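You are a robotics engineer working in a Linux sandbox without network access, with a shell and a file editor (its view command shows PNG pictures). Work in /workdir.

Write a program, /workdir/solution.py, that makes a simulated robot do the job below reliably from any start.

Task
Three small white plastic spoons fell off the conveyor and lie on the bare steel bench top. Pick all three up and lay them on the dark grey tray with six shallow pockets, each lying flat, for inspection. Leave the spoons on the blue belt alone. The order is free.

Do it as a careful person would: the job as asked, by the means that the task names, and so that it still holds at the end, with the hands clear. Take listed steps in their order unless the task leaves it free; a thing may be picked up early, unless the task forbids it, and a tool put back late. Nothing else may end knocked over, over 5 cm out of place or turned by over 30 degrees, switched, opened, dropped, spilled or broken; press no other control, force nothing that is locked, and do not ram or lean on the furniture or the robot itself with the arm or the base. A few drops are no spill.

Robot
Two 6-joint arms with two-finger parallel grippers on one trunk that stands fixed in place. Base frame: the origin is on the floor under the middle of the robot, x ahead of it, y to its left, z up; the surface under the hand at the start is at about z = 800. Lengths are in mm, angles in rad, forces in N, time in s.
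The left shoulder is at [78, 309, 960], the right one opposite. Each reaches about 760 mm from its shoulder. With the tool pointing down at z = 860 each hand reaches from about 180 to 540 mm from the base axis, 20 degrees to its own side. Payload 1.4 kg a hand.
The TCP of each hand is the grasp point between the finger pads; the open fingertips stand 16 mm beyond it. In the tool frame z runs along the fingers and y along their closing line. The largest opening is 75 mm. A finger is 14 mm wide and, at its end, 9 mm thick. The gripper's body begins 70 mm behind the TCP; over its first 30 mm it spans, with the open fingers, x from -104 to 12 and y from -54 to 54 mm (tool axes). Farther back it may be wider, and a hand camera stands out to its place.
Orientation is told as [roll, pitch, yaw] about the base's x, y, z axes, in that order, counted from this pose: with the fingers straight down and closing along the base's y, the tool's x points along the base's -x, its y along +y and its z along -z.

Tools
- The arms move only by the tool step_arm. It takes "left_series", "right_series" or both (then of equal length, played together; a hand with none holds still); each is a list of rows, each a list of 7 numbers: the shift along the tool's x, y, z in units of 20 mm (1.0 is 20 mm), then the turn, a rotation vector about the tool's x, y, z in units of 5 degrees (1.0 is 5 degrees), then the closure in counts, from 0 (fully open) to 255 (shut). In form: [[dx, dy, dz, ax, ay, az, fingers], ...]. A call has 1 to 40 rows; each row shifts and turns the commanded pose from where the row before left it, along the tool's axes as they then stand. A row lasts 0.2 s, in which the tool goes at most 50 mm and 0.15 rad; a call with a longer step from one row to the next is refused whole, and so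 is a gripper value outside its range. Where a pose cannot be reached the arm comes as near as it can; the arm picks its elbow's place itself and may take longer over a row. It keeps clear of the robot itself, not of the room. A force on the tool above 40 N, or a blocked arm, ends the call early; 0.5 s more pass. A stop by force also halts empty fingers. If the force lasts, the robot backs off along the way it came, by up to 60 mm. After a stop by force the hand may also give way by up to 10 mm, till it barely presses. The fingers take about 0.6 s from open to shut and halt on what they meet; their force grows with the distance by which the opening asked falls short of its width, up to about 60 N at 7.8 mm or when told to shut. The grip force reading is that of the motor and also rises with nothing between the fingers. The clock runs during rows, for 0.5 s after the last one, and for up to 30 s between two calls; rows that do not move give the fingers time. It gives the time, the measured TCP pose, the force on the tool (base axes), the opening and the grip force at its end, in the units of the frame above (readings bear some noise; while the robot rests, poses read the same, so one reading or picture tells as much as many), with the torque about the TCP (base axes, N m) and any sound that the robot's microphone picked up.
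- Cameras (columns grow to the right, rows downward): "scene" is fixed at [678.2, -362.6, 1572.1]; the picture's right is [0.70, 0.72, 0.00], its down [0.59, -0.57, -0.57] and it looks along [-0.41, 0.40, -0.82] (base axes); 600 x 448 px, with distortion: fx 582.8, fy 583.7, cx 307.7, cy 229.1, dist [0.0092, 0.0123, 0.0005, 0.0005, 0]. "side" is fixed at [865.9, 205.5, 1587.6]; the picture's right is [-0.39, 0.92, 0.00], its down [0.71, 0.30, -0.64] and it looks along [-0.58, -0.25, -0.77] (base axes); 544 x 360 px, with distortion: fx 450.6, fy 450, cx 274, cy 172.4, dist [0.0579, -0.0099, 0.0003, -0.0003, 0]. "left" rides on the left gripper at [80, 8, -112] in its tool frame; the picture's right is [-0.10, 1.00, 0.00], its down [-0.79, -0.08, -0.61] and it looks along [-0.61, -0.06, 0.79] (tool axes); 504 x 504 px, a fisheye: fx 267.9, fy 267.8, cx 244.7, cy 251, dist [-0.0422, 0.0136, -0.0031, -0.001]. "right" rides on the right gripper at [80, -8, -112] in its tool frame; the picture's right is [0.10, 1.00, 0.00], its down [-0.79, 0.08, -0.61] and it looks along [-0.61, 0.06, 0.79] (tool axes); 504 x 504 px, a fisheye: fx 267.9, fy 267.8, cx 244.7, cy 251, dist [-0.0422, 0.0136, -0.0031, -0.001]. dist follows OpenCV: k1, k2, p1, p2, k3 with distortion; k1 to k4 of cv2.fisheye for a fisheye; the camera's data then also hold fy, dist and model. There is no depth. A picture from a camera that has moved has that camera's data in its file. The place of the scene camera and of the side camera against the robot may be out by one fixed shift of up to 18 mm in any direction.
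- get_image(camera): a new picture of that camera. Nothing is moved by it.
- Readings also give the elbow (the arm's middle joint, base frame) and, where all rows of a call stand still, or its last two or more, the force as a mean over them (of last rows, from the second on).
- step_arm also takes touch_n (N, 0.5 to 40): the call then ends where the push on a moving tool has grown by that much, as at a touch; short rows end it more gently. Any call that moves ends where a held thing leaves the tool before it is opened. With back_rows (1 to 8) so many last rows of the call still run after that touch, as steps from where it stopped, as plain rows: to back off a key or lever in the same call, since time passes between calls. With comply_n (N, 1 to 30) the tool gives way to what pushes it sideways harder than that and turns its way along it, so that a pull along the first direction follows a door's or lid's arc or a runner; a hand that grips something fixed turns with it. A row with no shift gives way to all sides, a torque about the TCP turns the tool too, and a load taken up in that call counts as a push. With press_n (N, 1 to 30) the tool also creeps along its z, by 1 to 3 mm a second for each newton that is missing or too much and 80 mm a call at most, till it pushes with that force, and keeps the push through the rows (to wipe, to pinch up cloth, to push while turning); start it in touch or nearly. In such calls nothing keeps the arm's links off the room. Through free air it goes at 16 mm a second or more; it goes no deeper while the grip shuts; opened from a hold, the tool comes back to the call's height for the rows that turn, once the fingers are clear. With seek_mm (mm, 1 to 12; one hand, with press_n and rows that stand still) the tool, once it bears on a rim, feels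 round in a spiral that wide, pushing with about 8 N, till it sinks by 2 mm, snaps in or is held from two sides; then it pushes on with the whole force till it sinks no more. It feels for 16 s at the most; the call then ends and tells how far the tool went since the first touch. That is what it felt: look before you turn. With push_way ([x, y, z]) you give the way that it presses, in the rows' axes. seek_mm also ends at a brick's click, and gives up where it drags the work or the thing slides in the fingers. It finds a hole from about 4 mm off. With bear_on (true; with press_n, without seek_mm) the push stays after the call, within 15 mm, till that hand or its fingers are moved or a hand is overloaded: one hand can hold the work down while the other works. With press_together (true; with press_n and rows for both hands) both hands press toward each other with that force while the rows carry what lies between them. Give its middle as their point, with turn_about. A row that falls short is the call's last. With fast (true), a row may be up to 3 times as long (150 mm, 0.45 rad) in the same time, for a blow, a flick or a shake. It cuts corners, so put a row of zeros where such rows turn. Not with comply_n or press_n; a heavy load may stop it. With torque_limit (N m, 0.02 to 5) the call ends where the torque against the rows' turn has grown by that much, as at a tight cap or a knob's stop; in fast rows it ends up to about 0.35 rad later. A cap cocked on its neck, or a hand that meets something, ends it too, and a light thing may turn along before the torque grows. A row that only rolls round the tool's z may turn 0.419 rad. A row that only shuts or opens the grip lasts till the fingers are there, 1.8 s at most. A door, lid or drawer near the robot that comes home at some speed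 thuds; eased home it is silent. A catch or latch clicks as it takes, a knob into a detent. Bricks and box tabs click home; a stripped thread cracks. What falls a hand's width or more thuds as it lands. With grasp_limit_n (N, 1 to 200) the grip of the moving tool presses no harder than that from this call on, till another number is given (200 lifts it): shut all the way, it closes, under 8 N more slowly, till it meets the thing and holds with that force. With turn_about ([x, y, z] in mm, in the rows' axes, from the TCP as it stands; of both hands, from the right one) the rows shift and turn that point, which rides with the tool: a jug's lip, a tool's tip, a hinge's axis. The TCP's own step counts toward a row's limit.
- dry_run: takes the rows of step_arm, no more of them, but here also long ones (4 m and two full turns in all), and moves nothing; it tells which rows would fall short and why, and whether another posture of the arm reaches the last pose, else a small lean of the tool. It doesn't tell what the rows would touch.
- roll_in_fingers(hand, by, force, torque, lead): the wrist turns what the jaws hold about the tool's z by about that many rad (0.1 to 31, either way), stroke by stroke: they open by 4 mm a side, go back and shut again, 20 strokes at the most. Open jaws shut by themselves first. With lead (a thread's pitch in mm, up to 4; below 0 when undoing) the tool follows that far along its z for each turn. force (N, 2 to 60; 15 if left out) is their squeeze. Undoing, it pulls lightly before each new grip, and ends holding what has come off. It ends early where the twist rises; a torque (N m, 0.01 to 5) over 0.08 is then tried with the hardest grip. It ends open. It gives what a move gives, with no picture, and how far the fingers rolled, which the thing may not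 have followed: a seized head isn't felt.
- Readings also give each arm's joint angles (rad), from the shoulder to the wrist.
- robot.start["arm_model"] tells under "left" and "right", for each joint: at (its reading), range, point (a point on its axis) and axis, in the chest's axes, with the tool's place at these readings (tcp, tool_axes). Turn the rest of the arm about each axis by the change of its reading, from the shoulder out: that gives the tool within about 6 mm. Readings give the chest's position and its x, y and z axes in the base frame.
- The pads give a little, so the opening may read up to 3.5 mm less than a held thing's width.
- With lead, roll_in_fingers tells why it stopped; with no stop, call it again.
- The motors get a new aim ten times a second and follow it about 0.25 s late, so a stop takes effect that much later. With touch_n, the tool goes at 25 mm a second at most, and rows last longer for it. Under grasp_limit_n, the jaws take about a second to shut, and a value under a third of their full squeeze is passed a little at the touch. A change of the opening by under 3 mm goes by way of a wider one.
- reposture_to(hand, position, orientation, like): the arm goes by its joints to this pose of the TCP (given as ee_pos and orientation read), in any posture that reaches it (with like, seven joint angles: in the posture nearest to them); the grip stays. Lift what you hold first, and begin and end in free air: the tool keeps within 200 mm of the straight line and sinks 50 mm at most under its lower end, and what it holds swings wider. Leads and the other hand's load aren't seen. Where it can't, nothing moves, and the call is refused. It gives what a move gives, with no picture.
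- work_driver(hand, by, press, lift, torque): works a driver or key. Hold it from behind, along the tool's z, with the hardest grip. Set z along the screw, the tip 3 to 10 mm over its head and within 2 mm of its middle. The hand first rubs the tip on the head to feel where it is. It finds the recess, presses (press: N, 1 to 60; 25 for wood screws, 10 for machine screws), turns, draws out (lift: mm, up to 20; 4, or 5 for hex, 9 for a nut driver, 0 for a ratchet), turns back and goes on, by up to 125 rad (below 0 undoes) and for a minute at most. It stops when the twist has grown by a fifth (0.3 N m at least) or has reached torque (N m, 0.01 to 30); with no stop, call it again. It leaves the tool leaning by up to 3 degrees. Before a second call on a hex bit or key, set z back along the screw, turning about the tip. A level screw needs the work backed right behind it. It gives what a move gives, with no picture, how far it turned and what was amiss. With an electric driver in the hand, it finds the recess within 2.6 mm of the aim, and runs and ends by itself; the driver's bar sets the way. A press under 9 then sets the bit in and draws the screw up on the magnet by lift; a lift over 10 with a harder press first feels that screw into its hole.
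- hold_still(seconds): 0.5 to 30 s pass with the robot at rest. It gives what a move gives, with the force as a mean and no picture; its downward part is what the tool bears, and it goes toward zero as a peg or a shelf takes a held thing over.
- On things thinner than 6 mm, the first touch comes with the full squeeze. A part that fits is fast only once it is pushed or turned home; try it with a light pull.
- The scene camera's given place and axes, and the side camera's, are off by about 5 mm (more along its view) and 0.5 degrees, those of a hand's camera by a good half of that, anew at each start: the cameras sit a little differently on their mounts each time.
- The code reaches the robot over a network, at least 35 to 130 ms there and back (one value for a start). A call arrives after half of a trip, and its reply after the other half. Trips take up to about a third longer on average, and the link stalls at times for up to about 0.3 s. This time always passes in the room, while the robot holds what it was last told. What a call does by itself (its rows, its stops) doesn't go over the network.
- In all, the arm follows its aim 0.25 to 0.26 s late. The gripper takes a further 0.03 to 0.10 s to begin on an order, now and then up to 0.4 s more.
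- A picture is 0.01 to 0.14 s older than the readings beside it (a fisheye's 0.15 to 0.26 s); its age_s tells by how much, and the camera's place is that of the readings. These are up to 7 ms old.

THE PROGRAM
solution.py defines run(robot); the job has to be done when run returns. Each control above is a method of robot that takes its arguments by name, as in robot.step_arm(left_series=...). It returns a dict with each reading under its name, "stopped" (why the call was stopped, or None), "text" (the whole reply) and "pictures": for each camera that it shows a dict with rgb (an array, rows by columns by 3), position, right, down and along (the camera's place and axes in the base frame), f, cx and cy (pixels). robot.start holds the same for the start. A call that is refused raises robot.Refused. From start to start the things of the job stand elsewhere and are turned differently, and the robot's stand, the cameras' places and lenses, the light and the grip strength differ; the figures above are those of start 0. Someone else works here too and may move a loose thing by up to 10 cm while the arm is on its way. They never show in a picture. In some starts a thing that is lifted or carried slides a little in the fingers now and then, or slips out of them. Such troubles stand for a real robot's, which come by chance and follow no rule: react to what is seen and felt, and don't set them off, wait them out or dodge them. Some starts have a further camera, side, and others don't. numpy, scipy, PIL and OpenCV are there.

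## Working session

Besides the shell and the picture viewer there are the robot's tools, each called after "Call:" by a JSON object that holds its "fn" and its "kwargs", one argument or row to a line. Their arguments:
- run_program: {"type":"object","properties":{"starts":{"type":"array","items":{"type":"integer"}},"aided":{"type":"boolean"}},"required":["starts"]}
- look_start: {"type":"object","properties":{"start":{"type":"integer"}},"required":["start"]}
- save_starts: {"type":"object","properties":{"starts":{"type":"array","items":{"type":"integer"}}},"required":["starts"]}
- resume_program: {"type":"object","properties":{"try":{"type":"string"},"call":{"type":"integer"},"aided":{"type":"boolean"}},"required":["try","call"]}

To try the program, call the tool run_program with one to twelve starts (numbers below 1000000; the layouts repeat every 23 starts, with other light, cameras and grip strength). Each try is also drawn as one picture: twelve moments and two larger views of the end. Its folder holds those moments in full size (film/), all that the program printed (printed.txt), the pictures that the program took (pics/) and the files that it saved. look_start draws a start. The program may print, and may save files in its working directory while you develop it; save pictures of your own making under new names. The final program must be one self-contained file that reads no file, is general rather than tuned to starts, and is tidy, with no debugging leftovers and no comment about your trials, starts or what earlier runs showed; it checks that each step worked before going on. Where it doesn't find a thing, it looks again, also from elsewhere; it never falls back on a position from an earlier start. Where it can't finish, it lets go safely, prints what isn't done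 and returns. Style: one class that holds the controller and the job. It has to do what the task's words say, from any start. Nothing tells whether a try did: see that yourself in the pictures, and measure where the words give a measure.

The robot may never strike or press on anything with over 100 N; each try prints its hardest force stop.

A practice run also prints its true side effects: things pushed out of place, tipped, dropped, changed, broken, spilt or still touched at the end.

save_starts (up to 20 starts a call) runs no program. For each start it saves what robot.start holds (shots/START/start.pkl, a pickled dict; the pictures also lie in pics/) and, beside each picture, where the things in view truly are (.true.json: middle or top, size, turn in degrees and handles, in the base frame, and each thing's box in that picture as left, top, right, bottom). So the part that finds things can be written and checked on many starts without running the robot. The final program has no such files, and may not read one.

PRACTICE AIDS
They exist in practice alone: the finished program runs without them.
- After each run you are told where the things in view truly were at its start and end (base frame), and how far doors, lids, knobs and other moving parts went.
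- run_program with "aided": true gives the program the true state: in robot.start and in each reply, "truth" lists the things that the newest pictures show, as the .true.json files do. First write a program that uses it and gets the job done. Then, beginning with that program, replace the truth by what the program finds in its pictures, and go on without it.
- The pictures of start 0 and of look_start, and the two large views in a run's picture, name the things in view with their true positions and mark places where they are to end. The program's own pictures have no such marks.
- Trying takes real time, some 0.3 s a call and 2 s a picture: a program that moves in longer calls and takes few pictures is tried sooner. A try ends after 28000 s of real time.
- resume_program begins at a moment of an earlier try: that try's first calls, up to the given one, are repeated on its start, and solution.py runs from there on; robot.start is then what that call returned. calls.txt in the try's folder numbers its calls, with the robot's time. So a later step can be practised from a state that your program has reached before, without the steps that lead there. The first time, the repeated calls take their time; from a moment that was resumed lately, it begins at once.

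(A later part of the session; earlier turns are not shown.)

Call:
{"fn": "run_program", "kwargs": {
  "starts": [324,325,326,327,328,329,330,331,332,333,334,335]
}}

```text
start 324: the program ran to its end; ended at 263 s after 158 calls; force stops 0; side effects: none; picture: runs/046_start324/film.png
truly, at the start (base frame, mm): plastic spoon middle [426.0, 174.0, 803.0], turned -16.0 degrees; sample tray middle [404.0, 67.0, 805.0], turned 170.0 degrees; plastic spoon middle [466.0, -157.0, 803.0], turned -73.0 degrees; plastic spoon middle [342.0, -206.0, 803.0], turned -46.0 degrees; tare key middle [522.0, 457.0, 836.0], slid to -0.0 (shut 0.0, open 2.0); sample cup middle [535.0, 350.0, 828.0], turned -90.0 degrees; bench scale middle [590.0, 500.0, 821.0], turned -90.0 degrees; catch tray middle [604.0, -121.0, 825.0], turned -90.0 degrees; batch card middle [540.0, 675.0, 801.0], turned -86.0 degrees; tub lid middle [660.0, 355.0, 856.0], turned -90.0 degrees; batch tub middle [660.0, 355.0, 829.0], turned -90.0 degrees; scrap cup middle [525.0, -435.0, 828.0], turned -90.0 degrees; measuring wheel middle [665.0, 44.0, 932.0], turned to -0.0 degrees (shut 0.0, open 360.0); plastic spoon middle [717.0, -109.0, 903.0], turned -125.0 degrees
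truly, at the end (base frame, mm): plastic spoon middle [375.0, 111.0, 808.0], turned -9.0 degrees; sample tray middle [404.0, 67.0, 805.0], turned 170.0 degrees; plastic spoon middle [436.0, 24.0, 808.0], turned 169.0 degrees; plastic spoon middle [360.0, 35.0, 808.0], turned -8.0 degrees; sample cup middle [535.0, 350.0, 828.0], turned -90.0 degrees; tare key middle [522.0, 457.0, 836.0], slid to -0.0 (shut 0.0, open 2.0); scrap cup middle [525.0, -435.0, 828.0], turned -90.0 degrees; start button middle [522.0, -555.0, 874.0], slid to -0.0 (shut 0.0, open 4.0); bench scale middle [590.0, 500.0, 821.0], turned -90.0 degrees; stop button middle [522.0, -625.0, 874.0], slid to -0.0 (shut 0.0, open 4.0); speed dial middle [595.0, -555.0, 883.0], turned to 0.0 degrees (shut 0.0, open 120.0); tub lid middle [660.0, 355.0, 856.0], turned -90.0 degrees; scorched spoon middle [614.0, -456.0, 807.0], turned 86.0 degrees
truly, parts that move: tare key slides from 0 (shut) to 2 (open) mm: -0 at the start, -0 to -0 on the way, -0 at the end; measuring wheel turns from 0 (shut) to 360 (open) degrees: -0 at the start, -0 to -0 on the way, -0 at the end; start button slides from 0 (shut) to 4 (open) mm: -0 at the start, -0 to -0 on the way, -0 at the end; stop button slides from 0 (shut) to 4 (open) mm: -0 at the start, -0 to -0 on the way, -0 at the end; speed dial turns from 0 (shut) to 120 (open) degrees: 0 at the start, 0 to 0 on the way, 0 at the end; encoder arm turns from 0 (shut) to 100 (open) degrees: -0 at the start, -0 to -0 on the way, -0 at the end
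Done: all three spoons lie flat in pockets of the tray.

start 325: the program ran to its end; ended at 255 s after 160 calls; force stops 0; side effects: none; picture: runs/046_start325/film.png
truly, at the start (base frame, mm): plastic spoon middle [272.0, 61.0, 803.0], turned -67.0 degrees; sample tray middle [331.0, -84.0, 805.0], turned -173.0 degrees; plastic spoon middle [333.0, -265.0, 803.0], turned -106.0 degrees; plastic spoon middle [262.0, -317.0, 803.0], turned 1.0 degrees; scrap cup middle [525.0, -485.0, 828.0], turned -90.0 degrees; start button middle [522.0, -605.0, 874.0], slid to -0.0 (shut 0.0, open 4.0); scorched spoon middle [614.0, -506.0, 807.0], turned 86.0 degrees; speed dial middle [595.0, -605.0, 883.0], turned to 0.0 degrees (shut 0.0, open 120.0); stop button middle [522.0, -675.0, 874.0], slid to -0.0 (shut 0.0, open 4.0); inspection dish middle [645.0, -475.0, 808.0], turned -90.0 degrees; catch tray middle [604.0, -171.0, 825.0], turned -90.0 degrees; sample cup middle [440.0, 300.0, 828.0], turned -90.0 degrees; scorched spoon middle [679.0, -445.0, 807.0], turned -93.0 degrees; measuring wheel middle [665.0, -6.0, 932.0], turned to -0.0 degrees (shut 0.0, open 360.0); direction switch middle [595.0, -675.0, 883.0], turned to 0.0 degrees (shut 0.0, open 60.0); encoder arm middle [681.0, 31.0, 929.0], turned to -0.0 degrees (shut 0.0, open 100.0)
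truly, at the end (base frame, mm): plastic spoon middle [367.0, -79.0, 808.0], turned -175.0 degrees; sample tray middle [331.0, -84.0, 805.0], turned -173.0 degrees; plastic spoon middle [371.0, -119.0, 808.0], turned -174.0 degrees; plastic spoon middle [362.0, -41.0, 808.0], turned 10.0 degrees; tare key middle [427.0, 407.0, 836.0], slid to -0.0 (shut 0.0, open 2.0); sample cup middle [440.0, 300.0, 828.0], turned -90.0 degrees; bench scale middle [495.0, 450.0, 821.0], turned -90.0 degrees; scrap cup middle [525.0, -485.0, 828.0], turned -90.0 degrees; tub lid middle [565.0, 305.0, 856.0], turned -90.0 degrees; batch tub middle [565.0, 305.0, 829.0], turned -90.0 degrees; start button middle [522.0, -605.0, 874.0], slid to -0.0 (shut 0.0, open 4.0); batch card middle [445.0, 625.0, 801.0], turned -86.0 degrees; catch tray middle [604.0, -171.0, 825.0], turned -90.0 degrees; scorched spoon middle [614.0, -506.0, 807.0], turned 86.0 degrees; speed dial middle [595.0, -605.0, 883.0], turned to 0.0 degrees (shut 0.0, open 120.0); stop button middle [522.0, -675.0, 874.0], slid to -0.0 (shut 0.0, open 4.0)
truly, parts that move: start button slides from 0 (shut) to 4 (open) mm: -0 at the start, -0 to -0 on the way, -0 at the end; speed dial turns from 0 (shut) to 120 (open) degrees: 0 at the start, 0 to 0 on the way, 0 at the end; stop button slides from 0 (shut) to 4 (open) mm: -0 at the start, -0 to -0 on the way, -0 at the end; measuring wheel turns from 0 (shut) to 360 (open) degrees: -0 at the start, -0 to -0 on the way, -0 at the end; direction switch turns from 0 (shut) to 60 (open) degrees: 0 at the start, 0 to 0 on the way, 0 at the end; encoder arm turns from 0 (shut) to 100 (open) degrees: -0 at the start, -0 to -0 on the way, -0 at the end; tare key slides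 from 0 (shut) to 2 (open) mm: -0 at the start, -0 to -0 on the way, -0 at the end
Done: all three spoons lie flat in pockets of the tray.

start 326: the program ran to its end; ended at 241 s after 138 calls; force stops 0; side effects: none; picture: runs/046_start326/film.png
truly, at the start (base frame, mm): plastic spoon middle [244.0, 74.0, 803.0], turned 175.0 degrees; sample tray middle [275.0, -75.0, 805.0], turned 179.0 degrees; plastic spoon middle [392.0, -174.0, 803.0], turned 179.0 degrees; plastic spoon middle [353.0, -318.0, 803.0], turned 174.0 degrees; scrap cup middle [525.0, -485.0, 828.0], turned -90.0 degrees; catch tray middle [604.0, -171.0, 825.0], turned -90.0 degrees; sample cup middle [496.0, 300.0, 828.0], turned -90.0 degrees; measuring wheel middle [665.0, -6.0, 932.0], turned to -0.0 degrees (shut 0.0, open 360.0); encoder arm middle [681.0, 31.0, 929.0], turned to -0.0 degrees (shut 0.0, open 100.0); start button middle [522.0, -605.0, 874.0], slid to -0.0 (shut 0.0, open 4.0); scorched spoon middle [614.0, -506.0, 807.0], turned 86.0 degrees; plastic spoon middle [717.0, -159.0, 903.0], turned -125.0 degrees; inspection dish middle [645.0, -475.0, 808.0], turned -90.0 degrees
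truly, at the end (base frame, mm): plastic spoon middle [312.0, -38.0, 808.0], turned 180.0 degrees; sample tray middle [275.0, -75.0, 805.0], turned 179.0 degrees; plastic spoon middle [310.0, -114.0, 808.0], turned 179.0 degrees; plastic spoon middle [309.0, -76.0, 808.0], turned 178.0 degrees; tare key middle [483.0, 407.0, 836.0], slid to -0.0 (shut 0.0, open 2.0); sample cup middle [496.0, 300.0, 828.0], turned -90.0 degrees; scrap cup middle [525.0, -485.0, 828.0], turned -90.0 degrees; bench scale middle [551.0, 450.0, 821.0], turned -90.0 degrees; tub lid middle [621.0, 305.0, 856.0], turned -90.0 degrees; batch tub middle [621.0, 305.0, 829.0], turned -90.0 degrees; start button middle [522.0, -605.0, 874.0], slid to -0.0 (shut 0.0, open 4.0); batch card middle [501.0, 625.0, 801.0], turned -86.0 degrees; catch tray middle [604.0, -171.0, 825.0], turned -90.0 degrees; scorched spoon middle [614.0, -506.0, 807.0], turned 86.0 degrees
truly, parts that move: measuring wheel turns from 0 (shut) to 360 (open) degrees: -0 at the start, -0 to -0 on the way, -0 at the end; encoder arm turns from 0 (shut) to 100 (open) degrees: -0 at the start, -0 to -0 on the way, -0 at the end; start button slides from 0 (shut) to 4 (open) mm: -0 at the start, -0 to -0 on the way, -0 at the end; tare key slides from 0 (shut) to 2 (open) mm: -0 at the start, -0 to -0 on the way, -0 at the end; pressure knob turns from 0 (shut) to 180 (open) degrees: 180 at the start, 180 to 180 on the way, 180 at the end; speed dial turns from 0 (shut) to 120 (open) degrees: 0 at the start, 0 to 0 on the way, 0 at the end; stop button slides from 0 (shut) to 4 (open) mm: -0 at the start, -0 to -0 on the way, -0 at the end
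Done: all three spoons lie flat in pockets of the tray.

start 327: the program ran to its end; ended at 239 s after 151 calls; force stops 0; side effects: none; picture: runs/046_start327/film.png
truly, at the start (base frame, mm): plastic spoon middle [470.0, 235.0, 803.0], turned 178.0 degrees; sample tray middle [431.0, 44.0, 805.0], turned 177.0 degrees; plastic spoon middle [301.0, 5.0, 803.0], turned 135.0 degrees; plastic spoon middle [428.0, -97.0, 803.0], turned 40.0 degrees; sample cup middle [496.0, 400.0, 828.0], turned -90.0 degrees; tub lid middle [621.0, 405.0, 856.0], turned -90.0 degrees; tare key middle [483.0, 507.0, 836.0], slid to -0.0 (shut 0.0, open 2.0); batch tub middle [621.0, 405.0, 829.0], turned -90.0 degrees; measuring wheel middle [715.0, 94.0, 932.0], turned to -0.0 degrees (shut 0.0, open 360.0); encoder arm middle [731.0, 131.0, 929.0], turned to -0.0 degrees (shut 0.0, open 100.0); catch tray middle [654.0, -71.0, 825.0], turned -90.0 degrees; scrap cup middle [575.0, -385.0, 828.0], turned -90.0 degrees; bench scale middle [551.0, 550.0, 821.0], turned -90.0 degrees
truly, at the end (base frame, mm): plastic spoon middle [397.0, 87.0, 808.0], turned 177.0 degrees; sample tray middle [431.0, 44.0, 805.0], turned 177.0 degrees; plastic spoon middle [395.0, 46.0, 808.0], turned 177.0 degrees; plastic spoon middle [394.0, 7.0, 808.0], turned -3.0 degrees; sample cup middle [496.0, 400.0, 828.0], turned -90.0 degrees; tare key middle [483.0, 507.0, 836.0], slid to -0.0 (shut 0.0, open 2.0); scrap cup middle [575.0, -385.0, 828.0], turned -90.0 degrees; start button middle [572.0, -505.0, 874.0], slid to -0.0 (shut 0.0, open 4.0); tub lid middle [621.0, 405.0, 856.0], turned -90.0 degrees; bench scale middle [551.0, 550.0, 821.0], turned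 -90.0 degrees; batch tub middle [621.0, 405.0, 829.0], turned -90.0 degrees; stop button middle [572.0, -575.0, 874.0], slid to -0.0 (shut 0.0, open 4.0); speed dial middle [645.0, -505.0, 883.0], turned to 0.0 degrees (shut 0.0, open 120.0)
truly, parts that move: tare key slides from 0 (shut) to 2 (open) mm: -0 at the start, -0 to -0 on the way, -0 at the end; measuring wheel turns from 0 (shut) to 360 (open) degrees: -0 at the start, -0 to -0 on the way, -0 at the end; encoder arm turns from 0 (shut) to 100 (open) degrees: -0 at the start, -0 to -0 on the way, -0 at the end; start button slides from 0 (shut) to 4 (open) mm: -0 at the start, -0 to -0 on the way, -0 at the end; stop button slides from 0 (shut) to 4 (open) mm: -0 at the start, -0 to -0 on the way, -0 at the end; speed dial turns from 0 (shut) to 120 (open) degrees: 0 at the start, 0 to 0 on the way, 0 at the end
Done: all three spoons lie flat in pockets of the tray.

start 328: the program ran to its end; ended at 313 s after 163 calls; force stops 0; side effects: none; picture: runs/046_start328/film.png
truly, at the start (base frame, mm): plastic spoon middle [382.0, 164.0, 803.0], turned -175.0 degrees; sample tray middle [305.0, 14.0, 805.0], turned 89.0 degrees; plastic spoon middle [493.0, -77.0, 803.0], turned -93.0 degrees; plastic spoon middle [421.0, -160.0, 803.0], turned 141.0 degrees; sample cup middle [549.0, 350.0, 828.0], turned -90.0 degrees; measuring wheel middle [715.0, 44.0, 932.0], turned to -0.0 degrees (shut 0.0, open 360.0); encoder arm middle [731.0, 81.0, 929.0], turned to -0.0 degrees (shut 0.0, open 100.0); tare key middle [536.0, 457.0, 836.0], slid to -0.0 (shut 0.0, open 2.0)
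truly, at the end (base frame, mm): plastic spoon middle [264.0, -23.0, 808.0], turned 89.0 degrees; sample tray middle [305.0, 14.0, 805.0], turned 89.0 degrees; plastic spoon middle [268.0, 50.0, 808.0], turned -90.0 degrees; plastic spoon middle [305.0, 53.0, 808.0], turned -89.0 degrees; sample cup middle [549.0, 350.0, 828.0], turned -90.0 degrees; tare key middle [536.0, 457.0, 836.0], slid to -0.0 (shut 0.0, open 2.0); start button middle [572.0, -555.0, 874.0], slid to -0.0 (shut 0.0, open 4.0); bench scale middle [604.0, 500.0, 821.0], turned -90.0 degrees; tub lid middle [674.0, 355.0, 856.0], turned -90.0 degrees
truly, parts that move: measuring wheel turns from 0 (shut) to 360 (open) degrees: -0 at the start, -0 to -0 on the way, -0 at the end; encoder arm turns from 0 (shut) to 100 (open) degrees: -0 at the start, -0 to -0 on the way, -0 at the end; tare key slides from 0 (shut) to 2 (open) mm: -0 at the start, -0 to -0 on the way, -0 at the end; start button slides from 0 (shut) to 4 (open) mm: -0 at the start, -0 to -0 on the way, -0 at the end; speed dial turns from 0 (shut) to 120 (open) degrees: 0 at the start, 0 to 0 on the way, 0 at the end; stop button slides from 0 (shut) to 4 (open) mm: -0 at the start, -0 to -0 on the way, -0 at the end
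Done: all three spoons lie flat in pockets of the tray.

start 329: the program ran to its end; ended at 250 s after 148 calls; force stops 0; side effects: none; picture: runs/046_start329/film.png
truly, at the start (base frame, mm): plastic spoon middle [383.0, 197.0, 803.0], turned -5.0 degrees; sample tray middle [416.0, -67.0, 805.0], turned -13.0 degrees; plastic spoon middle [481.0, -236.0, 803.0], turned -109.0 degrees; plastic spoon middle [279.0, -71.0, 803.0], turned -65.0 degrees; tare key middle [478.0, 407.0, 836.0], slid to -0.0 (shut 0.0, open 2.0); sample cup middle [491.0, 300.0, 828.0], turned -90.0 degrees; bench scale middle [546.0, 450.0, 821.0], turned -90.0 degrees; batch card middle [496.0, 625.0, 801.0], turned -86.0 degrees; tub lid middle [616.0, 305.0, 856.0], turned -90.0 degrees; batch tub middle [616.0, 305.0, 829.0], turned -90.0 degrees; pre-inked stamp middle [606.0, 650.0, 838.0], turned -90.0 degrees; catch tray middle [654.0, -171.0, 825.0], turned -90.0 degrees; marker pen middle [656.0, 570.0, 809.0], turned -10.0 degrees
truly, at the end (base frame, mm): plastic spoon middle [390.0, -22.0, 808.0], turned -13.0 degrees; sample tray middle [416.0, -67.0, 805.0], turned -13.0 degrees; plastic spoon middle [373.0, -96.0, 808.0], turned 167.0 degrees; plastic spoon middle [443.0, -113.0, 808.0], turned 168.0 degrees; tare key middle [478.0, 407.0, 836.0], slid to -0.0 (shut 0.0, open 2.0); sample cup middle [491.0, 300.0, 828.0], turned -90.0 degrees; bench scale middle [546.0, 450.0, 821.0], turned -90.0 degrees; tub lid middle [616.0, 305.0, 856.0], turned -90.0 degrees; scrap cup middle [575.0, -485.0, 828.0], turned -90.0 degrees; batch tub middle [616.0, 305.0, 829.0], turned -90.0 degrees; batch card middle [496.0, 625.0, 801.0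], turned -86.0 degrees; start button middle [572.0, -605.0, 874.0], slid to -0.0 (shut 0.0, open 4.0)
truly, parts that move: tare key slides from 0 (shut) to 2 (open) mm: -0 at the start, -0 to -0 on the way, -0 at the end; start button slides from 0 (shut) to 4 (open) mm: -0 at the start, -0 to -0 on the way, -0 at the end; encoder arm turns from 0 (shut) to 100 (open) degrees: -0 at the start, -0 to -0 on the way, -0 at the end; measuring wheel turns from 0 (shut) to 360 (open) degrees: -0 at the start, -0 to -0 on the way, -0 at the end
Done: all three spoons lie flat in pockets of the tray.

start 330: the program ran to its end; ended at 753 s after 453 calls; force stops 0; side effects: none; picture: runs/046_start330/film.png
truly, at the start (base frame, mm): plastic spoon middle [414.0, 90.0, 803.0], turned -123.0 degrees; sample tray middle [269.0, 64.0, 805.0], turned 77.0 degrees; plastic spoon middle [470.0, -67.0, 803.0], turned 92.0 degrees; plastic spoon middle [341.0, -268.0, 803.0], turned 109.0 degrees; tare key middle [484.0, 457.0, 836.0], slid to -0.0 (shut 0.0, open 2.0); sample cup middle [497.0, 350.0, 828.0], turned -90.0 degrees; bench scale middle [552.0, 500.0, 821.0], turned -90.0 degrees; catch tray middle [604.0, -121.0, 825.0], turned -90.0 degrees; batch card middle [502.0, 675.0, 801.0], turned -86.0 degrees; tub lid middle [622.0, 355.0, 856.0], turned -90.0 degrees; batch tub middle [622.0, 355.0, 829.0], turned -90.0 degrees; measuring wheel middle [665.0, 44.0, 932.0], turned to -0.0 degrees (shut 0.0, open 360.0); plastic spoon middle [717.0, -109.0, 903.0], turned -125.0 degrees; scrap cup middle [525.0, -435.0, 828.0], turned -90.0 degrees; encoder arm middle [681.0, 81.0, 929.0], turned to -0.0 degrees (shut 0.0, open 100.0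); pre-inked stamp middle [612.0, 700.0, 838.0], turned -90.0 degrees
truly, at the end (base frame, mm): plastic spoon middle [224.0, 36.0, 808.0], turned -99.0 degrees; sample tray middle [269.0, 64.0, 805.0], turned 77.0 degrees; plastic spoon middle [278.0, 100.0, 808.0], turned 80.0 degrees; plastic spoon middle [264.0, 28.0, 808.0], turned 95.0 degrees; sample cup middle [497.0, 350.0, 828.0], turned -90.0 degrees; tare key middle [484.0, 457.0, 836.0], slid to -0.0 (shut 0.0, open 2.0); scrap cup middle [525.0, -435.0, 828.0], turned -90.0 degrees; start button middle [522.0, -555.0, 874.0], slid to -0.0 (shut 0.0, open 4.0); bench scale middle [552.0, 500.0, 821.0], turned -90.0 degrees; tub lid middle [622.0, 355.0, 856.0], turned -90.0 degrees; batch tub middle [622.0, 355.0, 829.0], turned -90.0 degrees; stop button middle [522.0, -625.0, 874.0], slid to -0.0 (shut 0.0, open 4.0); speed dial middle [595.0, -555.0, 883.0], turned to 0.0 degrees (shut 0.0, open 120.0); scorched spoon middle [614.0, -456.0, 807.0], turned 86.0 degrees; inspection dish middle [645.0, -425.0, 808.0], turned -90.0 degrees
truly, parts that move: tare key slides from 0 (shut) to 2 (open) mm: -0 at the start, -0 to -0 on the way, -0 at the end; measuring wheel turns from 0 (shut) to 360 (open) degrees: -0 at the start, -0 to -0 on the way, -0 at the end; encoder arm turns from 0 (shut) to 100 (open) degrees: -0 at the start, -0 to -0 on the way, -0 at the end; start button slides from 0 (shut) to 4 (open) mm: -0 at the start, -0 to -0 on the way, -0 at the end; stop button slides from 0 (shut) to 4 (open) mm: -0 at the start, -0 to -0 on the way, -0 at the end; speed dial turns from 0 (shut) to 120 (open) degrees: 0 at the start, 0 to 0 on the way, 0 at the end
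Done: all three spoons lie flat in pockets of the tray.

start 331: the program ran to its end; ended at 317 s after 177 calls; force stops 0; side effects: none; picture: runs/046_start331/film.png
truly, at the start (base frame, mm): plastic spoon middle [400.0, 232.0, 803.0], turned 168.0 degrees; sample tray middle [377.0, -71.0, 805.0], turned 88.0 degrees; plastic spoon middle [455.0, -257.0, 803.0], turned -62.0 degrees; plastic spoon middle [391.0, -315.0, 803.0], turned -61.0 degrees; sample cup middle [591.0, 300.0, 828.0], turned -90.0 degrees; scrap cup middle [625.0, -485.0, 828.0], turned -90.0 degrees
truly, at the end (base frame, mm): plastic spoon middle [341.0, -32.0, 808.0], turned 89.0 degrees; sample tray middle [377.0, -71.0, 805.0], turned 88.0 degrees; plastic spoon middle [377.0, -105.0, 808.0], turned 89.0 degrees; plastic spoon middle [378.0, -34.0, 808.0], turned 87.0 degrees; tare key middle [578.0, 407.0, 836.0], slid to -0.0 (shut 0.0, open 2.0); sample cup middle [591.0, 300.0, 828.0], turned -90.0 degrees; scrap cup middle [625.0, -485.0, 828.0], turned -90.0 degrees; bench scale middle [646.0, 450.0, 821.0], turned -90.0 degrees
truly, parts that move: tare key slides from 0 (shut) to 2 (open) mm: -0 at the start, -0 to -0 on the way, -0 at the end; encoder arm turns from 0 (shut) to 100 (open) degrees: -0 at the start, -0 to -0 on the way, -0 at the end; measuring wheel turns from 0 (shut) to 360 (open) degrees: -0 at the start, -0 to -0 on the way, -0 at the end; start button slides from 0 (shut) to 4 (open) mm: -0 at the start, -0 to -0 on the way, -0 at the end; speed dial turns from 0 (shut) to 120 (open) degrees: 0 at the start, 0 to 0 on the way, 0 at the end; stop button slides from 0 (shut) to 4 (open) mm: -0 at the start, -0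 to -0 on the way, -0 at the end; direction switch turns from 0 (shut) to 60 (open) degrees: 0 at the start, 0 to 0 on the way, 0 at the end
Done: all three spoons lie flat in pockets of the tray.

start 332: the program ran to its end; ended at 248 s after 153 calls; force stops 0; side effects: none; picture: runs/046_start332/film.png
truly, at the start (base frame, mm): plastic spoon middle [422.0, 236.0, 803.0], turned 69.0 degrees; sample tray middle [363.0, 57.0, 805.0], turned 172.0 degrees; plastic spoon middle [358.0, -78.0, 803.0], turned 90.0 degrees; plastic spoon middle [343.0, -238.0, 803.0], turned 87.0 degrees; tare key middle [499.0, 457.0, 836.0], slid to -0.0 (shut 0.0, open 2.0); sample cup middle [512.0, 350.0, 828.0], turned -90.0 degrees; bench scale middle [567.0, 500.0, 821.0], turned -90.0 degrees; batch card middle [517.0, 675.0, 801.0], turned -86.0 degrees; catch tray middle [654.0, -121.0, 825.0], turned -90.0 degrees; tub lid middle [637.0, 355.0, 856.0], turned -90.0 degrees; batch tub middle [637.0, 355.0, 829.0], turned -90.0 degrees; scrap cup middle [575.0, -435.0, 828.0], turned -90.0 degrees; measuring wheel middle [715.0, 44.0, 932.0], turned to -0.0 degrees (shut 0.0, open 360.0)
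truly, at the end (base frame, mm): plastic spoon middle [405.0, 91.0, 808.0], turned 171.0 degrees; sample tray middle [363.0, 57.0, 805.0], turned 172.0 degrees; plastic spoon middle [329.0, 62.0, 808.0], turned -8.0 degrees; plastic spoon middle [321.0, 23.0, 808.0], turned -8.0 degrees; sample cup middle [512.0, 350.0, 828.0], turned -90.0 degrees; tare key middle [499.0, 457.0, 836.0], slid to -0.0 (shut 0.0, open 2.0); scrap cup middle [575.0, -435.0, 828.0], turned -90.0 degrees; bench scale middle [567.0, 500.0, 821.0], turned -90.0 degrees; start button middle [572.0, -555.0, 874.0], slid to -0.0 (shut 0.0, open 4.0); tub lid middle [637.0, 355.0, 856.0], turned -90.0 degrees; batch tub middle [637.0, 355.0, 829.0], turned -90.0 degrees
truly, parts that move: tare key slides from 0 (shut) to 2 (open) mm: -0 at the start, -0 to -0 on the way, -0 at the end; measuring wheel turns from 0 (shut) to 360 (open) degrees: -0 at the start, -0 to -0 on the way, -0 at the end; start button slides from 0 (shut) to 4 (open) mm: -0 at the start, -0 to -0 on the way, -0 at the end; stop button slides from 0 (shut) to 4 (open) mm: -0 at the start, -0 to -0 on the way, -0 at the end; encoder arm turns from 0 (shut) to 100 (open) degrees: -0 at the start, -0 to -0 on the way, -0 at the end; speed dial turns from 0 (shut) to 120 (open) degrees: 0 at the start, 0 to 0 on the way, 0 at the end
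Done: all three spoons lie flat in pockets of the tray.

start 333: the program ran to its end; ended at 267 s after 149 calls; force stops 0; side effects: none; picture: runs/046_start333/film.png
truly, at the start (base frame, mm): plastic spoon middle [410.0, 226.0, 803.0], turned -15.0 degrees; sample tray middle [398.0, 6.0, 805.0], turned 116.0 degrees; plastic spoon middle [321.0, -155.0, 803.0], turned 22.0 degrees; plastic spoon middle [322.0, -257.0, 803.0], turned -73.0 degrees; tare key middle [477.0, 457.0, 836.0], slid to -0.0 (shut 0.0, open 2.0); sample cup middle [490.0, 350.0, 828.0], turned -90.0 degrees; bench scale middle [545.0, 500.0, 821.0], turned -90.0 degrees; tub lid middle [615.0, 355.0, 856.0], turned -90.0 degrees; batch card middle [495.0, 675.0, 801.0], turned -86.0 degrees; batch tub middle [615.0, 355.0, 829.0], turned -90.0 degrees; scrap cup middle [575.0, -435.0, 828.0], turned -90.0 degrees; catch tray middle [654.0, -121.0, 825.0], turned -90.0 degrees
truly, at the end (base frame, mm): plastic spoon middle [416.0, 55.0, 808.0], turned -64.0 degrees; sample tray middle [398.0, 6.0, 805.0], turned 116.0 degrees; plastic spoon middle [381.0, 39.0, 808.0], turned 115.0 degrees; plastic spoon middle [348.0, 21.0, 808.0], turned 115.0 degrees; sample cup middle [490.0, 350.0, 828.0], turned -90.0 degrees; tare key middle [477.0, 457.0, 836.0], slid to -0.0 (shut 0.0, open 2.0); scrap cup middle [575.0, -435.0, 828.0], turned -90.0 degrees; bench scale middle [545.0, 500.0, 821.0], turned -90.0 degrees; tub lid middle [615.0, 355.0, 856.0], turned -90.0 degrees; batch tub middle [615.0, 355.0, 829.0], turned -90.0 degrees; start button middle [572.0, -555.0, 874.0], slid to -0.0 (shut 0.0, open 4.0); stop button middle [572.0, -625.0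, 874.0], slid to -0.0 (shut 0.0, open 4.0)
truly, parts that move: tare key slides from 0 (shut) to 2 (open) mm: -0 at the start, -0 to -0 on the way, -0 at the end; start button slides from 0 (shut) to 4 (open) mm: -0 at the start, -0 to -0 on the way, -0 at the end; encoder arm turns from 0 (shut) to 100 (open) degrees: -0 at the start, -0 to -0 on the way, -0 at the end; measuring wheel turns from 0 (shut) to 360 (open) degrees: -0 at the start, -0 to -0 on the way, -0 at the end; speed dial turns from 0 (shut) to 120 (open) degrees: 0 at the start, 0 to 0 on the way, 0 at the end; stop button slides from 0 (shut) to 4 (open) mm: -0 at the start, -0 to -0 on the way, -0 at the end
Done: all three spoons lie flat in pockets of the tray.

start 334: the program ran to its end; ended at 257 s after 165 calls; force stops 0; side effects: none; picture: runs/046_start334/film.png
truly, at the start (base frame, mm): plastic spoon middle [502.0, 173.0, 803.0], turned 58.0 degrees; sample tray middle [373.0, 40.0, 805.0], turned -2.0 degrees; plastic spoon middle [321.0, -105.0, 803.0], turned 56.0 degrees; plastic spoon middle [378.0, -223.0, 803.0], turned -161.0 degrees; tare key middle [503.0, 507.0, 836.0], slid to -0.0 (shut 0.0, open 2.0); sample cup middle [516.0, 400.0, 828.0], turned -90.0 degrees; bench scale middle [571.0, 550.0, 821.0], turned -90.0 degrees; tub lid middle [641.0, 405.0, 856.0], turned -90.0 degrees; scrap cup middle [575.0, -385.0, 828.0], turned -90.0 degrees; batch tub middle [641.0, 405.0, 829.0], turned -90.0 degrees; catch tray middle [654.0, -71.0, 825.0], turned -90.0 degrees; batch card middle [521.0, 725.0, 801.0], turned -86.0 degrees
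truly, at the end (base frame, mm): plastic spoon middle [411.0, 76.0, 808.0], turned 0.0 degrees; sample tray middle [373.0, 40.0, 805.0], turned -2.0 degrees; plastic spoon middle [336.0, 3.0, 808.0], turned -3.0 degrees; plastic spoon middle [338.0, 40.0, 808.0], turned 177.0 degrees; sample cup middle [516.0, 400.0, 828.0], turned -90.0 degrees; tare key middle [503.0, 507.0, 836.0], slid to -0.0 (shut 0.0, open 2.0); scrap cup middle [575.0, -385.0, 828.0], turned -90.0 degrees; start button middle [572.0, -505.0, 874.0], slid to -0.0 (shut 0.0, open 4.0); stop button middle [572.0, -575.0, 874.0], slid to -0.0 (shut 0.0, open 4.0); tub lid middle [641.0, 405.0, 856.0], turned -90.0 degrees; bench scale middle [571.0, 550.0, 821.0], turned -90.0 degrees; batch tub middle [641.0, 405.0, 829.0], turned -90.0 degrees; speed dial middle [645.0, -505.0, 883.0], turned to 0.0 degrees (shut 0.0, open 120.0)
truly, parts that move: tare key slides from 0 (shut) to 2 (open) mm: -0 at the start, -0 to -0 on the way, -0 at the end; start button slides from 0 (shut) to 4 (open) mm: -0 at the start, -0 to -0 on the way, -0 at the end; stop button slides from 0 (shut) to 4 (open) mm: -0 at the start, -0 to -0 on the way, -0 at the end; speed dial turns from 0 (shut) to 120 (open) degrees: 0 at the start, 0 to 0 on the way, 0 at the end; measuring wheel turns from 0 (shut) to 360 (open) degrees: -0 at the start, -0 to -0 on the way, -0 at the end; encoder arm turns from 0 (shut) to 100 (open) degrees: -0 at the start, -0 to -0 on the way, -0 at the end; direction switch turns from 0 (shut) to 60 (open) degrees: 0 at the start, 0 to 0 on the way, 0 at the end
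Done: all three spoons lie flat in pockets of the tray.

start 335: the program ran to its end; ended at 280 s after 156 calls; force stops 0; side effects: none; picture: runs/046_start335/film.png
truly, at the start (base frame, mm): plastic spoon middle [317.0, 291.0, 803.0], turned -99.0 degrees; sample tray middle [342.0, 67.0, 805.0], turned 157.0 degrees; plastic spoon middle [340.0, -209.0, 803.0], turned 59.0 degrees; plastic spoon middle [285.0, -120.0, 803.0], turned -132.0 degrees; sample cup middle [521.0, 400.0, 828.0], turned -90.0 degrees; scrap cup middle [575.0, -385.0, 828.0], turned -90.0 degrees; measuring wheel middle [715.0, 94.0, 932.0], turned to -0.0 degrees (shut 0.0, open 360.0); catch tray middle [654.0, -71.0, 825.0], turned -90.0 degrees; encoder arm middle [731.0, 131.0, 929.0], turned to -0.0 degrees (shut 0.0, open 100.0); tare key middle [508.0, 507.0, 836.0], slid to -0.0 (shut 0.0, open 2.0); tub lid middle [646.0, 405.0, 856.0], turned -90.0 degrees; batch tub middle [646.0, 405.0, 829.0], turned -90.0 degrees
truly, at the end (base frame, mm): plastic spoon middle [391.0, 87.0, 808.0], turned 156.0 degrees; sample tray middle [342.0, 67.0, 805.0], turned 157.0 degrees; plastic spoon middle [361.0, 17.0, 808.0], turned -23.0 degrees; plastic spoon middle [292.0, 46.0, 808.0], turned 158.0 degrees; sample cup middle [521.0, 400.0, 828.0], turned -90.0 degrees; tare key middle [508.0, 507.0, 836.0], slid to -0.0 (shut 0.0, open 2.0); scrap cup middle [575.0, -385.0, 828.0], turned -90.0 degrees; start button middle [572.0, -505.0, 874.0], slid to -0.0 (shut 0.0, open 4.0); tub lid middle [646.0, 405.0, 856.0], turned -90.0 degrees; stop button middle [572.0, -575.0, 874.0], slid to -0.0 (shut 0.0, open 4.0); bench scale middle [576.0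, 550.0, 821.0], turned -90.0 degrees; batch tub middle [646.0, 405.0, 829.0], turned -90.0 degrees
truly, parts that move: measuring wheel turns from 0 (shut) to 360 (open) degrees: -0 at the start, -0 to -0 on the way, -0 at the end; encoder arm turns from 0 (shut) to 100 (open) degrees: -0 at the start, -0 to -0 on the way, -0 at the end; tare key slides from 0 (shut) to 2 (open) mm: -0 at the start, -0 to -0 on the way, -0 at the end; start button slides from 0 (shut) to 4 (open) mm: -0 at the start, -0 to -0 on the way, -0 at the end; stop button slides from 0 (shut) to 4 (open) mm: -0 at the start, -0 to -0 on the way, -0 at the end; speed dial turns from 0 (shut) to 120 (open) degrees: 0 at the start, 0 to 0 on the way, 0 at the end
Done: all three spoons lie flat in pockets of the tray.
```

```bash
cd /workdir; cat tr3.sh; ./tr3.sh 046_start330 | cut -c1-200 | head -120; for d in runs/046_start*; do echo $d $(grep -c 'slipped' $d/trace.txt) $(grep -c 'could not be taken' $d/trace.txt) $(grep -c 'Sliding' $d/trace.txt) $(grep -c 'Setting' $d/trace.txt); done
```

```text
#!/bin/bash
for r in "$@"; do echo == $r; grep -E 'DROPPED|\] plan|\] slide |seat|\] pick none|lay |inspect|SOUND|STOP|BUMP|survey' runs/$r/trace.txt | sed -E 's/ cpu[0-9.]+//; s/ 805.5//g; s/ -0.5 / /g; s/tilt.*//; s/\([0-9. -]+\)0.3[0-9]\/[0-9]F? ?//g; s/; the commanded.*//; s/\.[0-9]([ )])/\1/g; s/ t[0-9]+\]/]/; s/inspect_tray True//' | cut -c1-${W:-140}; done
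== 046_start330
[0-41] survey [ 540. -132.] [[467.0, -433.0, 42.0], [444.0, 339.0, 42.0]] (405 85 -124)0.81/0 (461 -64 91)0.55/0 (326 -266 108)0.61/0
[41-44]  laid  | (405 85 -124)0.81/0 (461 -64 91)0.55/0 (326 -266 108)0.61/0
[44-44] plan right (461 -64 91) turned -0 lean 7 cost 2.97
[63-72] lay True
[72-76]  laid [4] | (405 85 -124)0.81/0 (326 -266 108)0.61/0 
[76-76] plan left (405 85 -124) turned -0 lean 0 cost 0.38
[98-108] lay True
[108-112]  laid [4] [2] | (326 -266 108)0.61/0 
[112-112] plan right (326 -266 108) turned 180 lean 0 cost 0.36
   STOP 134 stopped in row 15 (right hand): the held thing left the tool
[132-137] lay False
[143-146]  laid [2] [4] | (350 -90 48)0.41/0F
[149-149] plan right (350 -90 45) turned -0 lean 0 cost 2.17 STUB
[167-168] play PRESS still True at (333 -107 814 46) lean 2 F [-0.2, -1.3, 9.9]
[168-169] play PRESS still True at (334 -106 814 46) lean 2 F [0.2, 0.5, 12.4]
   STOP 171 stopped in row 3 (right hand): the held thing left the tool
[170-173] lay False
[179-182]  laid [2] [4] | 
[193-193] plan right (350 -88 47) turned -0 lean 0 cost 2.18 STUB
[211-212] play PRESS still True at (335 -103 814 40) lean 2 F [-2.5, -1.4, 10.6]
[212-213] play PRESS still True at (336 -103 814 39) lean 3 F [-3.2, -3.3, 12.0]
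   STOP 215 stopped in row 3 (right hand): the held thing left the tool
[214-217] lay False
[223-226]  laid [2] [4] | 
[229-229] plan right (352 -90 45) turned -0 lean 0 cost 2.17 STUB
[249-250] play PRESS still True at (336 -106 814 39) lean 5 F [-4.6, -2.2, 9.3]
[250-251] play PRESS still True at (338 -105 814 39) lean 5 F [-2.6, -0.7, 12.5]
   STOP 253 stopped in row 3 (right hand): the held thing left the tool
[252-255] lay False
[261-264]  laid [2] [4] | 
[267-267] plan right (355 -92 42) turned -0 lean 0 cost 2.17 STUB
[285-286] play PRESS still True at (337 -108 814 40) lean 2 F [-3.4, -1.3, 9.4]
[286-287] play PRESS still True at (338 -107 814 40) lean 2 F [-1.9, -0.1, 13.5]
   STOP 291 stopped in row 6 (right hand): the held thing left the tool
[288-293] lay False
[299-302]  laid [1](-33 0 24)FASKEW0.74 [2] [4] | 
[320-321] play PRESS still True at (249 27 828 13) lean 2 F [-0.4, 1.5, 3.9]
[324-335]  laid [4] [2] [1](-33 -0 21)FASKEW0.76 | 
[302-335] slide True (249 33 814 103) -> (252 36 816 77)
[302-335] seat drag 2 nudges 1
[350-351] play PRESS still True at (253 28 828 6) lean 2 F [1.6, -1.0, 3.7]
[354-359]  laid [4] [2] [1](-33 -1 21)FASKEW0.69 | 
[335-359] slide True (252 34 813 95) -> (253 35 815 77)
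[335-359] seat drag 3 nudges 2
[378-379] play PRESS still True at (253 30 828 6) lean 2 F [-1.8, 0.1, 4.3]
[381-392]  laid [2] [4] [1](-30 0 19)ASKEW0.63 | 
[359-392] slide True (252 35 814 95) -> (253 36 816 77)
[359-392] seat drag 4 nudges 3
[414-415] play PRESS still True at (249 28 828 7) lean 2 F [-0.8, 0.4, 3.3]
[418-423]  laid [4] [2] [1](-34 -1 19)FASKEW0.74 | 
[392-423] slide True (248 33 814 96) -> (254 35 816 77)
[392-423] seat drag 5 nudges 4
[438-439] play PRESS still True at (253 28 828 3) lean 3 F [0.8, -0.2, 3.9]
[441-452]  laid [2] [4] [1]F | 
[423-452] slide True (253 33 814 93) -> (253 36 816 77)
[423-452] seat drag 6 nudges 5
runs/046_start324 0 1 0 0
runs/046_start325 0 0 0 0
runs/046_start326 0 0 0 0
runs/046_start327 0 0 0 0
runs/046_start328 0 2 0 0
runs/046_start329 0 0 0 0
runs/046_start330 5 0 5 0
runs/046_start331 1 1 1 0
runs/046_start332 0 0 0 0
runs/046_start333 0 1 0 0
runs/046_start334 0 0 0 0
runs/046_start335 0 1 0 0
```

```bash
cd /workdir; ls runs/046_start330 runs/046_start330/film; ./tr3.sh 046_start331 | cut -c1-200 | head -60; grep -n -A3 -B12 'STOP 171' runs/046_start330/trace.txt | cut -c1-200
```

```text
runs/046_start330:
calls.txt
film
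film.png
log.pkl
pics
printed.txt
solution.py
trace.txt

runs/046_start330/film:
00_0s.png
01_25s.png
02_57s.png
03_117s.png
04_145s.png
05_188s.png
06_247s.png
07_311s.png
08_385s.png
09_490s.png
10_612s.png
11_753s.png
== 046_start331
[0-40] survey [ 636. -172.] [[546.0, -458.0, 42.0], [530.0, 293.0, 42.0]] (382 235 168)0.73/0 (384 -318 -61)0.58/0 (448 -259 -62)0.71/0 
[40-44]  laid  | (382 235 168)0.73/0 (384 -318 -61)0.58/0 (448 -259 -62)0.71/0 
[44-44] plan right (448 -259 -62) turned -0 lean 0 cost 0.24
   STOP 64 stopped in row 21 (right hand): the held thing left the tool
[62-67] lay False
[73-76]  laid [1 4](-16 5 -4)ASKEW0.78 | (382 235 168)0.73/0 (383 -321 -62)0.69/0 
[90-91] play PRESS still True at (358 -91 830 -8) lean 1 F [0.1, -0.1, 4.7]
[94-99]  laid [1] | (382 235 168)0.73/0 (383 -321 -62)0.69/0 
[76-99] slide True (360 -87 814 82) -> (366 -102 816 88)
[76-99] seat drag 2 nudges 1
[99-99] plan left (382 235 168) turned 180 lean 0 cost 0.21
[119-129] lay True
[129-133]  laid [5] [1] | (383 -321 -62)0.69/0 
[133-133] plan right (383 -321 -62) turned -0 lean 0 cost 0.21
[133-138] pick none
[143-143] plan right (351 -275 -59) turned -0 lean 0 cost 0.23
[161-172] lay True
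[172-176]  laid [1] [5] [4] | 
75-[143-146 t258 cpu3.5] inspect_tray True laid [2] [4] | (211.0 158.2 805.5 91)0.30/0F (184.2 111.9 805.5 -179)0.30/0 (178.8 -6.4 805.5 170)0.36/0 (497.2 -130.4 805.5 -93)0.33/0F (350.8 -90.0 805.5 4
76-[149-149 t265 cpu8.6] note_spoons (211.0 158.2 805.5 91)0.30/0F (184.2 111.9 805.5 -179)0.30/0 (178.8 -6.4 805.5 170)0.36/0 (497.2 -130.4 805.5 -93)0.33/0F (350.8 -90.8 805.5 45)0.50/1F
77-[149-149 t265 cpu2.5] plan right (350.8 -90.8 805.5 45) turned -0 lean 0 cost 2.17 STUB
78-[152-152 t279 cpu2.6] note_spoons (211.0 158.2 805.5 91)0.30/0F (184.2 111.9 805.5 -179)0.30/0 (178.8 -6.4 805.5 170)0.36/0 (497.2 -130.4 805.5 -93)0.33/0F (350.9 -89.7 805.5 44)0.38/2F
79-[152-154 t285 cpu0.1] settle [ 0.6  0.3 -0.6] [-0.3  0.2  0. ] deg F [0.2, 1.0, 1.3]
80-     match 0.39 (348.6 -91.7 805.5 46) moved (-3.0 0.2 0.0 2)
81-[156-165 t294 cpu0.1] touch_down h -0.6 [-0.8 -0.2  0.5] [-1.3  1.6  0.2] deg F [0.3, 1.5, 2.7]
82-     match 0.45 (349.6 -91.0 804.9 43) moved (1.2 -0.3 0.0 -3)
83-[167-168 t298 cpu0.0] play PRESS still True at (333.5 -107.9 814.5 46) lean 2 F [-0.2, -1.3, 9.9]
84-[168-169 t304 cpu0.0] play PRESS still True at (334.0 -106.7 814.0 46) lean 2 F [0.2, 0.5, 12.4]
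85-[169-170 t305 cpu0.0] set_fingers right 0 -> 13.5 f 11.9 at (334.0 -106.7 814.0 46)
86-[149-170 t305 cpu3.9] pick [-21.8   0.   10.1]
87:   STOP 171 stopped in row 3 (right hand): the held thing left the tool; the commanded pose is now the measured one
88-[170-171 t306 cpu0.0] go FAILED right (334.0 -106.7 851.0 46) [ 3.3  1.6 25.9] [ 0.7 -0.8 -0. ] deg
89-[170-173 t308 cpu0.2] lay False
90-A spoon slipped out of the fingers; looking for it.
```

View /workdir/runs/046_start330/film.png

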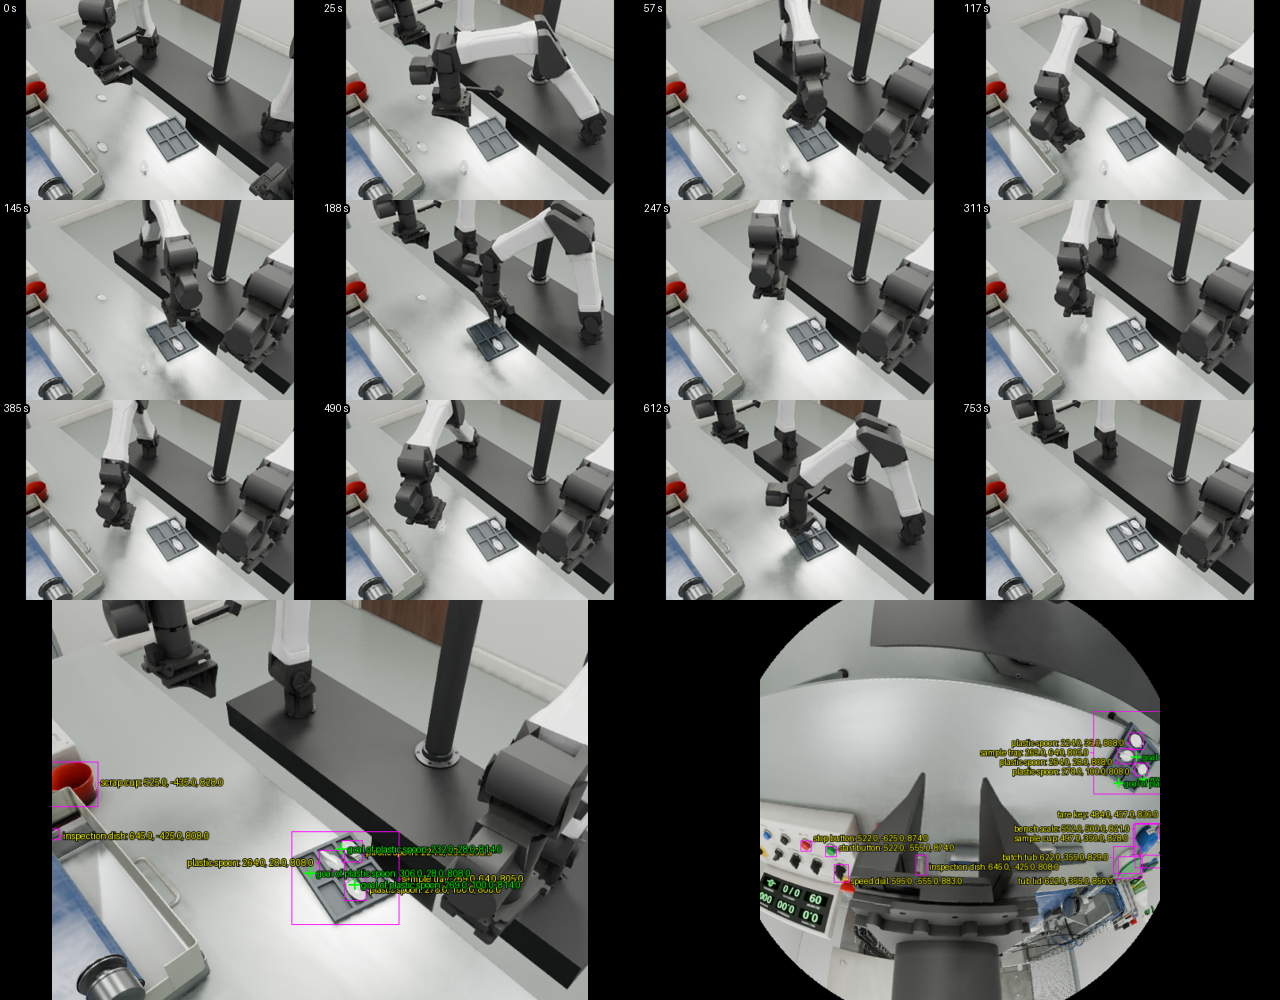

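```bash
cd /workdir; cat show.py; cat t69.py | head -50; grep -E 'set_fingers right 0|touch_down|match|\] pick' runs/046_start330/trace.txt | sed -n 14,60p | cut -c1-150
```

```text
exec(open('dev.py').read())
ims=[];cache={}
for a in sys.argv[1:]:
    r,ns=a.split(':'); V=logviews(glob.glob('runs/'+r)[0])
    for n in ns.split(','):
        k=min(V,key=lambda k:abs(k-int(n))); im=V[k].rgb[:400].copy(); cv2.putText(im,f'{r} {k}',(4,14),0,.5,(255,255,0)); ims.append(im)
sheet(ims,min(3,len(ims)),'v/a.png')
import glob,re,sys
for f in sorted(glob.glob('runs/'+(sys.argv[1] if len(sys.argv)>1 else '*')+'/trace.txt')):
    L=open(f).read().split('\n')
    for i,l in enumerate(L):
        if '] plan' in l and 'STUB' in l:
            out=[];w=None;h=None
            for m in L[i+1:]:
                if '] plan' in m or 'inspect_tray' in m: break
                if 'STOP' in m: out.append('STOP%s'%m.split()[1])
                k=re.search(r'set_fingers \w+ 0 -> ([\d.]+)',m)
                if k: w=k.group(1)
                k=re.search(r'touch_down h ([-\d.]+) (\[.*?\])',m)
                if k and w is None: h=k.group(1)+k.group(2)
                if '] pick' in m: out.append(m.split('] ',1)[1][:28]+'@'+m[1:].split(' ')[0].split('-')[1])
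                if '] lay' in m: out.append(m.split('] ',1)[1])
            k=re.search(r'plan (\w)\w+ (\(.*?\)) turned (\S+) lean (\d+)',l)
            if w or out[0][:4]=='STOP': print(f[5:-10],k.group(1),'T',k.group(3),'L',k.group(4),'w',w,'h',h,*out)
     match 0.79 (326.1 -264.1 805.5 108) moved (-0.3 -0.1 0.0 1)
[120-128 t228 cpu0.1] touch_down h -0.3 [0.7 0.2 0.2] [0.5 3.5 0.4] deg F [0.1, -1.4, 3.1]
     match 0.78 (326.5 -263.9 805.2 108) moved (0.0 -0.4 0.0 -1)
[130-132 t233 cpu0.0] set_fingers right 0 -> 24.7 f 12.5 at (324.4 -265.0 815.4 -72)
[112-132 t233 cpu3.1] pick [ 0.7 -0.  10.3]
     match 0.39 (348.6 -91.7 805.5 46) moved (-3.0 0.2 0.0 2)
[156-165 t294 cpu0.1] touch_down h -0.6 [-0.8 -0.2  0.5] [-1.3  1.6  0.2] deg F [0.3, 1.5, 2.7]
     match 0.45 (349.6 -91.0 804.9 43) moved (1.2 -0.3 0.0 -3)
[169-170 t305 cpu0.0] set_fingers right 0 -> 13.5 f 11.9 at (334.0 -106.7 814.0 46)
[149-170 t305 cpu3.9] pick [-21.8   0.   10.1]
     match 0.35 (352.0 -89.6 805.5 40) moved (0.7 -1.1 0.0 -6)
[201-209 t382 cpu0.1] touch_down h -0.7 [-1.  -0.   0.6] [-1.4  1.8  0. ] deg F [-2.1, -0.9, 1.2]
     match 0.42 (352.7 -90.4 804.8 40) moved (0.0 -1.0 0.0 0)
[213-214 t392 cpu0.0] set_fingers right 0 -> 13.4 f 13.9 at (336.9 -103.8 814.1 39)
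[193-214 t392 cpu3.0] pick [-20.3   0.   10.2]
     match 0.42 (350.3 -92.8 805.5 41) moved (5.1 -0.6 0.0 2)
     match 0.43 (353.6 -92.0 805.5 39) moved (3.0 -1.6 0.0 -2)
[239-247 t451 cpu0.1] touch_down h -0.3 [-0.3  0.2  0.2] [-3.   3.7  0.1] deg F [-1.8, -0.4, 1.0]
     match 0.45 (351.5 -89.5 805.2 46) moved (-0.1 3.3 0.0 7)
[251-252 t462 cpu0.0] set_fingers right 0 -> 12.9 f 13.9 at (338.7 -105.5 814.5 39)
[229-252 t462 cpu4.1] pick [-19.1   0.   10.9]
     match 0.44 (354.0 -93.5 805.5 41) moved (-2.2 -0.6 0.0 -2)
[275-283 t518 cpu0.1] touch_down h -0.9 [-0.3 -0.   0.8] [-1.1  1.4  0. ] deg F [-3.2, -2.8, 1.9]
     match 0.42 (355.3 -93.1 804.6 38) moved (1.3 -0.5 0.0 -2)
[287-288 t528 cpu0.0] set_fingers right 0 -> 13.3 f 13.5 at (338.1 -107.6 814.0 40)
[267-288 t528 cpu2.3] pick [-22.2   0.   10.1]
     match 0.53 (249.1 33.1 814.5 103) moved (-0.9 2.1 0.0 2)
[310-320 t578 cpu0.1] touch_down h -1.9 [0.3 0.7 1.8] [1.6 1.6 0.3] deg F [-2.1, 2.0, 1.7]
     match 0.62 (252.7 34.0 813.8 95) moved (0.8 1.3 0.0 -2)
[342-350 t615 cpu0.1] touch_down h -1.0 [-0.1  0.4  0.8] [ 1.5  1.7 -0.3] deg F [1.2, 0.8, 1.4]
     match 0.61 (252.8 35.2 814.3 95) moved (1.4 1.0 0.0 -3)
[369-378 t651 cpu0.1] touch_down h -1.5 [-0.2 -0.5  1.4] [ 1.6  1.6 -0.2] deg F [-4.2, 2.2, 1.5]
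     match 0.61 (249.3 34.1 814.0 96) moved (-2.0 5.2 0.0 -0)
     match 0.59 (248.5 33.9 814.0 96) moved (-0.1 0.8 0.0 -0)
[406-414 t700 cpu0.1] touch_down h -1.3 [-0.6  0.2  1.2] [ 1.4  1.3 -0.3] deg F [-1.8, 0.8, 0.9]
     match 0.60 (253.2 33.1 814.5 93) moved (0.0 1.3 0.0 -3)
[430-438 t732 cpu0.1] touch_down h -1.3 [ 0.7 -0.2  1.3] [ 1.8  2.  -0. ] deg F [-1.2, 2.7, 1.9]
```

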